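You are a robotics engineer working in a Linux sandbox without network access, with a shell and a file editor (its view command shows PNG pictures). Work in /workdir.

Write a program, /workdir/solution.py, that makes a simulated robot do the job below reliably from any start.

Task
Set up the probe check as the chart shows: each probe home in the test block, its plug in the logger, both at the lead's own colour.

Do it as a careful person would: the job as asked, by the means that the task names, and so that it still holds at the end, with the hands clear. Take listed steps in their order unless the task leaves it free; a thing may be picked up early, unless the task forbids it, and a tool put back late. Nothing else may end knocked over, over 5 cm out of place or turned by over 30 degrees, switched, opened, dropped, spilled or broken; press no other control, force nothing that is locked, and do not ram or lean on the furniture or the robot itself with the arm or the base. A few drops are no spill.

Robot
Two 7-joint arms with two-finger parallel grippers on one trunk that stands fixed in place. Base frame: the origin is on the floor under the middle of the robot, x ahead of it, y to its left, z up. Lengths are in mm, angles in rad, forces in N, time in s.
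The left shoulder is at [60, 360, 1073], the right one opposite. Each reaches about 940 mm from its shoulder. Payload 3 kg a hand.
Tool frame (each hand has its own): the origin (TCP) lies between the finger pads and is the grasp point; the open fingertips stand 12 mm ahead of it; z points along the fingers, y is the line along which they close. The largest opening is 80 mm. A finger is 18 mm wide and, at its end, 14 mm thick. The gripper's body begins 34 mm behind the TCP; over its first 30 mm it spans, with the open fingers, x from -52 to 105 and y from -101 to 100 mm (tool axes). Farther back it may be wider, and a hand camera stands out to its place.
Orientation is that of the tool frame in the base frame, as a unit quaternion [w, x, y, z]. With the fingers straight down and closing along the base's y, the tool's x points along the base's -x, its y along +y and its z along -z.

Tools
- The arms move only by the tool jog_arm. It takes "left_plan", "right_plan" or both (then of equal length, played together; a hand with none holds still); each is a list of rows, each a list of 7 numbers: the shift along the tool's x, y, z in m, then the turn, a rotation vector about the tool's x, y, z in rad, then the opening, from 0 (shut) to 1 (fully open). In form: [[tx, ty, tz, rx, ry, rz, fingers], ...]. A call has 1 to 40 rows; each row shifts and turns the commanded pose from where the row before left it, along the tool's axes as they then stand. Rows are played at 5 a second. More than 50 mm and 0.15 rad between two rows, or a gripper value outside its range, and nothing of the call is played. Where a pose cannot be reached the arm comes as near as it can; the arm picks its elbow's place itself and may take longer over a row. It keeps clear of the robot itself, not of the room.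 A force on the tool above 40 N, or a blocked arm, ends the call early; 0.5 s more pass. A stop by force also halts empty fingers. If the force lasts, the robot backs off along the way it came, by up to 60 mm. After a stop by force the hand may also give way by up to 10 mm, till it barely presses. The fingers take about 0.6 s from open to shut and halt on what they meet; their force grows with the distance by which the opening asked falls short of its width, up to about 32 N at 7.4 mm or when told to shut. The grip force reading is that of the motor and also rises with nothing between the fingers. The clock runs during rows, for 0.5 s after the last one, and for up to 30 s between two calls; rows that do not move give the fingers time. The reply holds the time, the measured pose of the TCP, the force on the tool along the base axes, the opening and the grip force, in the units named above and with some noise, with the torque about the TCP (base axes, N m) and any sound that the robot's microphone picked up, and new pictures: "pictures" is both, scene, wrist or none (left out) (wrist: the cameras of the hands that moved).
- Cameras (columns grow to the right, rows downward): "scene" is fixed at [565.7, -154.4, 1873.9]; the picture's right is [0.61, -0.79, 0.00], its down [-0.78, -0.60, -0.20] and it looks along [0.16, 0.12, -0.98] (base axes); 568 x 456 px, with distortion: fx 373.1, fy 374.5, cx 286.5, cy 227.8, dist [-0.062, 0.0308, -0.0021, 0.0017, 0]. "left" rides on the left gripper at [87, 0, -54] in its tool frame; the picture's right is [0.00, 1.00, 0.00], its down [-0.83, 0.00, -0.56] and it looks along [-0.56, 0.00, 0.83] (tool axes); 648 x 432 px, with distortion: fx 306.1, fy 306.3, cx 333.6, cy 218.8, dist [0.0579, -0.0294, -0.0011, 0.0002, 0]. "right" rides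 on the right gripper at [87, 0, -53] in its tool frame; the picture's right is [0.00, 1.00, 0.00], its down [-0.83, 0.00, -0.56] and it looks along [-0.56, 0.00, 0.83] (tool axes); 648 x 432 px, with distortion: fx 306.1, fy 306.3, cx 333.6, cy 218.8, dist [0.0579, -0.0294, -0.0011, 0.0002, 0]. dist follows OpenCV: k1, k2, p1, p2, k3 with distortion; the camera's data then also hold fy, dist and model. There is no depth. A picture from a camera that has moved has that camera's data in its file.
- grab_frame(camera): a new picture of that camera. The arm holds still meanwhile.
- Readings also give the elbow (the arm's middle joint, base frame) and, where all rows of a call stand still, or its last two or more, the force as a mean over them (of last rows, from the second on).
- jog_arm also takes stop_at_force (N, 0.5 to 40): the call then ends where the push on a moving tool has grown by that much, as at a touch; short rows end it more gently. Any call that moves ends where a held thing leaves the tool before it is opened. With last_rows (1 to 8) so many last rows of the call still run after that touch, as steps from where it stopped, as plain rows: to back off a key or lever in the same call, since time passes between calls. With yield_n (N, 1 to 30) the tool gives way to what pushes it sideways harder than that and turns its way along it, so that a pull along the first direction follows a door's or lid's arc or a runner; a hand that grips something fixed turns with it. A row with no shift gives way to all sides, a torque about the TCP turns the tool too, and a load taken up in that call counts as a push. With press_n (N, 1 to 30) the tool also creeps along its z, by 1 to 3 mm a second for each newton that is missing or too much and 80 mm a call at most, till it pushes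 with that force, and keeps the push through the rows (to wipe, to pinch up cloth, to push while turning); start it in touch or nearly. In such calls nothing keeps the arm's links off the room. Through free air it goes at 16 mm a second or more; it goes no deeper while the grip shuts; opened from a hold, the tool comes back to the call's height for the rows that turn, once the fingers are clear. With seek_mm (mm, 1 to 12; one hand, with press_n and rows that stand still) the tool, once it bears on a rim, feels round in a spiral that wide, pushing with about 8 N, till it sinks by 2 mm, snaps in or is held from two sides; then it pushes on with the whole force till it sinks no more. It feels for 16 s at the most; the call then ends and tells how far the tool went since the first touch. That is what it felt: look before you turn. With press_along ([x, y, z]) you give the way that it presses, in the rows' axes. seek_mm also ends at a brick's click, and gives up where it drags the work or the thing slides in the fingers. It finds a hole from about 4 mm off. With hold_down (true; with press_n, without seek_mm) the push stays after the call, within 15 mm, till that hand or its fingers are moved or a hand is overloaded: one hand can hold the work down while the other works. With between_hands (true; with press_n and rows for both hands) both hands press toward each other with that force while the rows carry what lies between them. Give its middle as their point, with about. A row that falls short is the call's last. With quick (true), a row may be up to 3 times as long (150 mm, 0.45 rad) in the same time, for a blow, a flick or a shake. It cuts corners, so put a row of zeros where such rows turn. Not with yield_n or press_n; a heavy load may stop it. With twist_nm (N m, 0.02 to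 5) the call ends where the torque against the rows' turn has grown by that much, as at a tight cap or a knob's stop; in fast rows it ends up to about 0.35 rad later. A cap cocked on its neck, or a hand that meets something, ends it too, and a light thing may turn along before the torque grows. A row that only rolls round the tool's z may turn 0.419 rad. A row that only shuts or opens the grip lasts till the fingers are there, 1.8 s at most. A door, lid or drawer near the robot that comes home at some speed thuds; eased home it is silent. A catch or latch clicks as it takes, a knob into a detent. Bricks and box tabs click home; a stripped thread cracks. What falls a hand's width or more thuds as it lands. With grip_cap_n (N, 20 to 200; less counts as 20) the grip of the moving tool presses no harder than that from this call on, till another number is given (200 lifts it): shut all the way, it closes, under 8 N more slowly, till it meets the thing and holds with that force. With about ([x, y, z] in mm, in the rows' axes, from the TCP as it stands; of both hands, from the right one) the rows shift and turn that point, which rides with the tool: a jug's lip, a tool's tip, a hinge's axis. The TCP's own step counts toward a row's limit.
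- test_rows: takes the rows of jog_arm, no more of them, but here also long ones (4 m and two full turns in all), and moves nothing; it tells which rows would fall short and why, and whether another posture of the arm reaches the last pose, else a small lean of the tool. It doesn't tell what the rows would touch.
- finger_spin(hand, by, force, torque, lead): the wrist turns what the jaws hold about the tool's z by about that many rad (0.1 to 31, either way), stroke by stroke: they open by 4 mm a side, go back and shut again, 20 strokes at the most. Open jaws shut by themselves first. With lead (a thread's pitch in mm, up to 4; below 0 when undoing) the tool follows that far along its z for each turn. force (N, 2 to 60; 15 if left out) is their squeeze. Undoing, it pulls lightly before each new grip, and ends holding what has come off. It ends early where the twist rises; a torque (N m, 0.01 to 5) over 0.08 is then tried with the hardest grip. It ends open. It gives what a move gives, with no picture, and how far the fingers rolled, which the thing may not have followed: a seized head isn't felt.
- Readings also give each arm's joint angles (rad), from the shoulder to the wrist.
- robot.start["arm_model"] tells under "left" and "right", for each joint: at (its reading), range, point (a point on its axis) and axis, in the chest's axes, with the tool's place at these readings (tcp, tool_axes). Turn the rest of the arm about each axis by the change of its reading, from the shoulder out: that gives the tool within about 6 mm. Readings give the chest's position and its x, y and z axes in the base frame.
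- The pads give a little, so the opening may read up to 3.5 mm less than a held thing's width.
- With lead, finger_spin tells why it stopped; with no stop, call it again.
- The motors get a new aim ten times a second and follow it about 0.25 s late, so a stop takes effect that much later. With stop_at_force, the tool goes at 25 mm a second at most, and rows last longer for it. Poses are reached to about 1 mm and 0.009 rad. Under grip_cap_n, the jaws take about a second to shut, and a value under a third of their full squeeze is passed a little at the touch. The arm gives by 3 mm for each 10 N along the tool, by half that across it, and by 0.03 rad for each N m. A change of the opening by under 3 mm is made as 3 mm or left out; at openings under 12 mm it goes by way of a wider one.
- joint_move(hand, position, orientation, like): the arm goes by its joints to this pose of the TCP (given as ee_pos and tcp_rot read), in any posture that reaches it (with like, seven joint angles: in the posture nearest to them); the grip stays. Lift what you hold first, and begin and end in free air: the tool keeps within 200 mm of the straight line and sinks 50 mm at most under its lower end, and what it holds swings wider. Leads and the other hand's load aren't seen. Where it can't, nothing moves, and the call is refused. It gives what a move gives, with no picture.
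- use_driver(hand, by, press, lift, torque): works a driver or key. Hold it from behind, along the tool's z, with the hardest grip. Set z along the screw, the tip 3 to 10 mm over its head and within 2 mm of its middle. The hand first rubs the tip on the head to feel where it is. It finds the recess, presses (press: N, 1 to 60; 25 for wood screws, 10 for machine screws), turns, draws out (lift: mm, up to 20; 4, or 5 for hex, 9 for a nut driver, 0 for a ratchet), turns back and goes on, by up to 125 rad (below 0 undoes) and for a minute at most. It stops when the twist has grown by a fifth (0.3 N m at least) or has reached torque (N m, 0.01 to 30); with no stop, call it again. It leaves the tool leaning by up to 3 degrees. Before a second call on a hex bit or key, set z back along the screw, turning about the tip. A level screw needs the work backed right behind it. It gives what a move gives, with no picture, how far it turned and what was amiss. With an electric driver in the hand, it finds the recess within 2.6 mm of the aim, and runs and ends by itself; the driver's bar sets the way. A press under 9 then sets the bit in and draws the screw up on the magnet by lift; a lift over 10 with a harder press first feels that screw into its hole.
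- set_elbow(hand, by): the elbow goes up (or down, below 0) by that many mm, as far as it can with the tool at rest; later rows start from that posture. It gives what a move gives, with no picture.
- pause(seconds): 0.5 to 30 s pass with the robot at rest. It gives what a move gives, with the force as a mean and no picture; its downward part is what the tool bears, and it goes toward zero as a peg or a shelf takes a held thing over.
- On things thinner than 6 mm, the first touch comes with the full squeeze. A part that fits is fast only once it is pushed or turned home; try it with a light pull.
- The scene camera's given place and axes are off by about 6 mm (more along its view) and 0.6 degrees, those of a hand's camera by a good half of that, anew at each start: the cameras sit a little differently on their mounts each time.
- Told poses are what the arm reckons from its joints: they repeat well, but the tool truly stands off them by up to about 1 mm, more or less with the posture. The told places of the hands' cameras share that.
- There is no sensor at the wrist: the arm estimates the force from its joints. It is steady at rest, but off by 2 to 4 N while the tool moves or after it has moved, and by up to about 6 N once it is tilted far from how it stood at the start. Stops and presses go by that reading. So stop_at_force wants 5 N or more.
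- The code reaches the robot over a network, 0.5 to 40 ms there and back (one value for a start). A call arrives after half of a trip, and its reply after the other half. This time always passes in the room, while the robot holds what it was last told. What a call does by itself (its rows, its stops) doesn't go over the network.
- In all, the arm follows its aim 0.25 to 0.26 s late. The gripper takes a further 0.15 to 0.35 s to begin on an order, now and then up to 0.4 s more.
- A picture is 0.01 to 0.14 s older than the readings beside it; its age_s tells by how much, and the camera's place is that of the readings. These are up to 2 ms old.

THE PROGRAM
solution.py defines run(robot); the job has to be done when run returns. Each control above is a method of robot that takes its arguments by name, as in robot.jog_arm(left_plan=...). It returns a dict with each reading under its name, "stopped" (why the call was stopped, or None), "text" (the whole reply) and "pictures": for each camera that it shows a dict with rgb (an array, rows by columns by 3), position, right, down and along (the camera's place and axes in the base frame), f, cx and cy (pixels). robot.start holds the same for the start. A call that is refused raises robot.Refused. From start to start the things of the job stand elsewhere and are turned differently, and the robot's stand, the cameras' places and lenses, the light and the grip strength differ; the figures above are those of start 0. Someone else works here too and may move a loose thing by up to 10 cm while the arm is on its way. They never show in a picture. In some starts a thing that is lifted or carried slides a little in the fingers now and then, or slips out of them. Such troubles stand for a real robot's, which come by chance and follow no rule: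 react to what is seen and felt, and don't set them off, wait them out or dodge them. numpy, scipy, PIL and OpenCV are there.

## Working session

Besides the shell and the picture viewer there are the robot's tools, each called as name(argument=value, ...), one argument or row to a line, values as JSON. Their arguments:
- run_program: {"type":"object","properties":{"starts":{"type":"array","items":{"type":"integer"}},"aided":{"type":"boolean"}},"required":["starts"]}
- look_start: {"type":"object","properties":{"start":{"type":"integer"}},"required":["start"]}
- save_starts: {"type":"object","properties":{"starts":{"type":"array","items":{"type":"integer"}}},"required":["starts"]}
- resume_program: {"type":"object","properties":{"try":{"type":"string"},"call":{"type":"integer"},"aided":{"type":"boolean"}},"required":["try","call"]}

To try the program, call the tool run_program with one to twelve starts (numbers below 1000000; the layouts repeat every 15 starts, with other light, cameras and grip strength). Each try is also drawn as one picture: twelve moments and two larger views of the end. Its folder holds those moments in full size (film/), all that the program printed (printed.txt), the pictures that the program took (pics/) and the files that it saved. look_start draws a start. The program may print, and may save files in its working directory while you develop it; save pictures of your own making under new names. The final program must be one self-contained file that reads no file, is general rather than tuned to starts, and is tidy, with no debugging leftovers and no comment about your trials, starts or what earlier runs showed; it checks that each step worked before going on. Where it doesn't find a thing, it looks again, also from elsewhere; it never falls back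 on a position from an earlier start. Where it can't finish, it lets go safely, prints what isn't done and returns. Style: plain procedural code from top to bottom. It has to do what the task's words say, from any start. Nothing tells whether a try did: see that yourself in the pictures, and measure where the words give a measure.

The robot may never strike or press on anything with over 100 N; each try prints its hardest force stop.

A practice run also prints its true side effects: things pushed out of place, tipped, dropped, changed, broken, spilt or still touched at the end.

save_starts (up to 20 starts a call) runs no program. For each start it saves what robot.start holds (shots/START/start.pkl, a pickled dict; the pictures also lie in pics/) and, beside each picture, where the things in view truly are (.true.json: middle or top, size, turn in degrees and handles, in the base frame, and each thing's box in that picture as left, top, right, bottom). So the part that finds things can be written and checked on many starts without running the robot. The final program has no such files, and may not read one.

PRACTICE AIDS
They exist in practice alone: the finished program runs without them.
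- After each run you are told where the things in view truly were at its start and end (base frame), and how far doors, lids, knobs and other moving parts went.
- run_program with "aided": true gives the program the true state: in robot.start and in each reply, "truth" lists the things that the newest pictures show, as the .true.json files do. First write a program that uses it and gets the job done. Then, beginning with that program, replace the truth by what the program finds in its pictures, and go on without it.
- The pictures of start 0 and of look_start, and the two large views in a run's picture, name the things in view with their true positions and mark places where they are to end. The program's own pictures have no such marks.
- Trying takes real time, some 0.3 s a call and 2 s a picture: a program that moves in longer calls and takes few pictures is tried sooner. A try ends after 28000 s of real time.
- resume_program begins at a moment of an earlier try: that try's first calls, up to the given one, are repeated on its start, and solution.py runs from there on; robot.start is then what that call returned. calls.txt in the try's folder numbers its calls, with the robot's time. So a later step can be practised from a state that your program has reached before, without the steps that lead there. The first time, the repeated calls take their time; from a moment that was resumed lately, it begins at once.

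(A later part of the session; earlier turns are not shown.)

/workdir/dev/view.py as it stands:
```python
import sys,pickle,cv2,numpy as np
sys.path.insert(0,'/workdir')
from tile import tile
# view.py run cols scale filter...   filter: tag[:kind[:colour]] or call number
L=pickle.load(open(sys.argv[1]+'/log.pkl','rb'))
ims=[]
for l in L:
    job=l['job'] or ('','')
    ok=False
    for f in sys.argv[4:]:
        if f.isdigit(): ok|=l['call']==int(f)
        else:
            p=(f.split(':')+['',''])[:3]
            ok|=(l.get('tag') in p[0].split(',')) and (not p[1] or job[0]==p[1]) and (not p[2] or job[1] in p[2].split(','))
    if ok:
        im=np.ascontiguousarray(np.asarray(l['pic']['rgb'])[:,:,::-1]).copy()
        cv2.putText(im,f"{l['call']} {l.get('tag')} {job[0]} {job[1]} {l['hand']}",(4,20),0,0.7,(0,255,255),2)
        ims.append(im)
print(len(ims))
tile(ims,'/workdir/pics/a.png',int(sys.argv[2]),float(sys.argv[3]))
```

```bash
cd /workdir && cat dev/p2_move.py; python dev/view.py runs/026_start90 2 1.0 526 534 536 538 540 544 2>&1 | tail -3
```

```text
# ---------------------------------------------------------------- moving the hands

UPRIGHT = [0.0, -0.6, 0.0, 2.75, 0.0, 1.0, 0.0]


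def orientation(angles):
    angles = np.asarray(angles, float)
    turns = Rotation.from_euler("ZYX", angles.reshape(-1, 3) * [1, -1, 1])
    return turns.as_matrix().reshape(angles.shape + (3,)) * [-1.0, 1.0, -1.0]


def bearing(hand, position):
    return np.arctan2(position[..., 1] - 360.0 * SIDE[hand], position[..., 0] - 60.0)


def wrist_yaw(hand, position, yaw):
    """The same yaw, counted in the turn that the last joint can give."""
    return nearest_turn(yaw, bearing(hand, position) - 45 * DEG * SIDE[hand])


def spare_reach(hand, position, angles):
    """How many mm the arm has to spare at this pose; below zero it is out of reach or past the last joint's end."""
    fingers = orientation(angles)[..., 2]
    arm = position - 207.0 * fingers - [60.0, 360.0 * SIDE[hand], 1073.0]
    along = np.sum(arm * fingers, -1)
    spare = 719.4 - np.hypot(along, np.sqrt(np.sum(arm * arm, -1) - along ** 2) - 88.0)
    twist = np.abs(SIDE[hand] * (np.asarray(angles)[..., 0] - bearing(hand, position)) / DEG + 45)
    return np.minimum(spare, 3 * (158 - twist))


def tool_pose(hand):
    reading = world["reading"]
    position = np.array(reading[hand + "_ee_pos"], float)
    w, x, y, z = reading[hand + "_tcp_rot"]
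    axes = Rotation.from_quat([x, y, z, w]).as_matrix()
    angles = Rotation.from_matrix(axes * [-1.0, 1.0, -1.0]).as_euler("ZYX") * [1, -1, 1]
    angles[0] = nearest_turn(angles[0], bearing(hand, position) + SIDE[hand] * reading[hand + "_joint angles"][6])
    return position, angles


def holds(hand):
    return world["grip"][hand] == 0 and 9.0 < world["reading"][hand + "_opening"] < 15.0


def path_rows(hand, path, grip, step):
    (position, angles), rows = tool_pose(hand), []
    axes = orientation(angles)
    for goal, goal_angles in path:
        goal, goal_angles = np.asarray(goal, float), np.asarray(goal_angles, float)
        count = int(max(np.linalg.norm(goal - position) / step, np.linalg.norm(goal_angles - angles) / 0.13)) + 1
        for i in range(1, count + 1):
            after = orientation(angles + (goal_angles - angles) * i / count)
            shift, turn = (goal - position) @ axes / count / 1000, Rotation.from_matrix(axes.T @ after).as_rotvec()
            rows.append([*map(float, shift), *map(float, turn), grip])
            axes = after
        position, angles = goal, goal_angles
    return rows


def move(hand, *path, opening=None, step=40.0, rest=0, picture=False, **options):
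    """Takes the hand through the poses (position, angles) and then rests for some rows. Returns the reply."""
    grip = world["grip"][hand] if opening is None else float(opening) / 80.0
    rows = path_rows(hand, path, grip, step) + [[0.0] * 6 + [grip]] * rest
    for first in range(0, len(rows), 40):
        pictures = "wrist" if picture and first + 40 >= len(rows) else "none"
        reading = world["robot"].jog_arm(**{hand + "_plan": rows[first:first + 40]}, pictures=pictures, **options)
        world["reading"], world["grip"][hand] = reading, grip
        trace(hand, reading, path)  #DEBUG
        if reading["stopped"]:
            break
    return reading


def look(hand, *path, **options):
    """Moves the hand, lets it settle and returns what its camera sees."""
    reading = move(hand, *path, rest=3, picture=True, **options)
    if reading["stopped"]:
        reading = move(hand, rest=3, picture=True)
    view = plain_view(reading["pictures"][hand], world["fix"][hand])
    keep(hand, reading)  #DEBUG
    if hand not in world["table"]:
        world["table"][hand] = table_colour(view)
    return add_shades(view, world["table"][hand])


def route(hand, position, angles, height=TABLE + 160):
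    """A way to a pose that goes over the logger, and turns the hand only well in front of the chart."""
    start, attitude = tool_pose(hand)
    position, angles = np.asarray(position, float), np.asarray(angles, float)
    way = [([*start[:2], max(start[2], height)], attitude), ([min(start[0], 720), start[1], max(start[2], height)], attitude),
           ([min(position[0], 720), position[1], max(position[2], height)], angles),
           ([*position[:2], max(position[2], height)], angles), (position, angles)]
    before = [(start, attitude)] + way
    return [b for a, b in zip(before, way) if np.linalg.norm(np.subtract(a[0], b[0])) > 1 or b is way[2]]


def park(hand):
    """Takes the hand to the side, and sets its arm upright again if the elbow has swung out."""
    if world["parked"][hand]:
        return
    reading = move(hand, *route(hand, (390, 450 * SIDE[hand], TABLE + 290), (0, 0, 0)))
    world["parked"][hand] = not reading["stopped"]
    if world["parked"][hand] and abs(reading[hand + "_joint angles"][2]) > 0.4:
        try:
            world["reading"] = world["robot"].joint_move(hand=hand, position=reading[hand + "_ee_pos"],
                                                         orientation=reading[hand + "_tcp_rot"], like=UPRIGHT)
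            trace(hand, world["reading"], []); note("! posture", reading[hand + "_joint angles"][2], world["reading"][hand + "_joint angles"][2])  #DEBUG
        except world["robot"].Refused as refusal:
            print("The arm stays as it is:", refusal)


def use(hand):
    """Gets the other hand out of the way, and this one's arm into a good posture if it is empty."""
    park(OTHER[hand])
    if abs(world["reading"][hand + "_joint angles"][2]) > 1.0 and not holds(hand):
        park(hand)
    world["parked"][hand] = False


# ---------------------------------------------------------------- finding the block and the logger

def find_rows(view):
    """Finds both rows and the order of their colours in a view that shows them whole."""
    found = {kind: read_colours(view, kind, search_row(view, kind)[0]) for kind in UNITS}
    note("rows", [(f[0], round(float(f[2]), 2), "".join(c[0] for c in f[1])) for f in found.values()])  #DEBUG
    if min(match for _, _, match in found.values()) < 0.55:
        return False
    world["rows"] = {kind: row for kind, (row, _, _) in found.items()}
    world["order"] = {kind: order for kind, (_, order, _) in found.items()}
    return True


def locate_units():
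    """Looks for the block and the logger from one place after another, unless they are located. Returns whether they are."""
    for hand, y in (("left", 0), ("right", 0), ("left", 150), ("right", -150), ("left", 300), ("right", -300)):
        if not world["located"]:
            use(hand)
            world["located"] = find_rows(look(hand, *route(hand, (560, y, TABLE + 260), (0, 12 * DEG, 0)), opening=80))
    return world["located"]


def calibrate(hand):
    """Finds how the hand's camera truly sits on its mount, from several views of the sockets."""
    use(hand)
    side, middle, seen = SIDE[hand], world["rows"]["probe"], []
    prior = x = np.r_[np.zeros(6), world["rows"]["probe"], world["rows"]["plug"]]
    for dx, dy, z, yaw, pitch, roll in ((-110, 30, 250, 0, 10, 0), (-80, 30, 140, 0, 8, 0), (-60, -20, 110, 25, 5, 0),
                                        (20, 40, 180, 0, -10, 0), (-50, 110, 110, -35, 10, 0), (-60, 70, 150, 0, 22, -15)):
        position = (middle[0] + dx, middle[1] + side * dy, TABLE + z)
        angles = np.array([side * yaw, pitch, side * roll]) * DEG
        view = look(hand, *([(position, angles)] if seen else route(hand, position, angles)), opening=80)
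        for i, kind in enumerate(UNITS):
            fit = fit_row(view, kind)
            if fit:
                seen.append((view, i, fit[1]))
        if not seen:
            continue

        def residuals(x):
            return np.concatenate([row_misfit(with_fix(v, x), x[6 + 4 * i:10 + 4 * i], edges) for v, i, edges in seen])

        x = solve(residuals, prior, [3, 3, 4, 0.6, 0.6, 0.6] + 2 * [20, 20, 1, 0.1], x, 2.0, 3)
        x = solve(residuals, prior, [3, 3, 4, 0.6, 0.6, 0.6] + 2 * [20, 20, 1, 0.1], x, 0.4, 5)
        world["fix"][hand], world["rows"] = x[:6], {"probe": x[6:10], "plug": x[10:14]}
    note("calibrated", hand, x, len(seen), np.median(np.abs(residuals(x))).round(2))  #DEBUG
    return len(seen) >= 6

6
```

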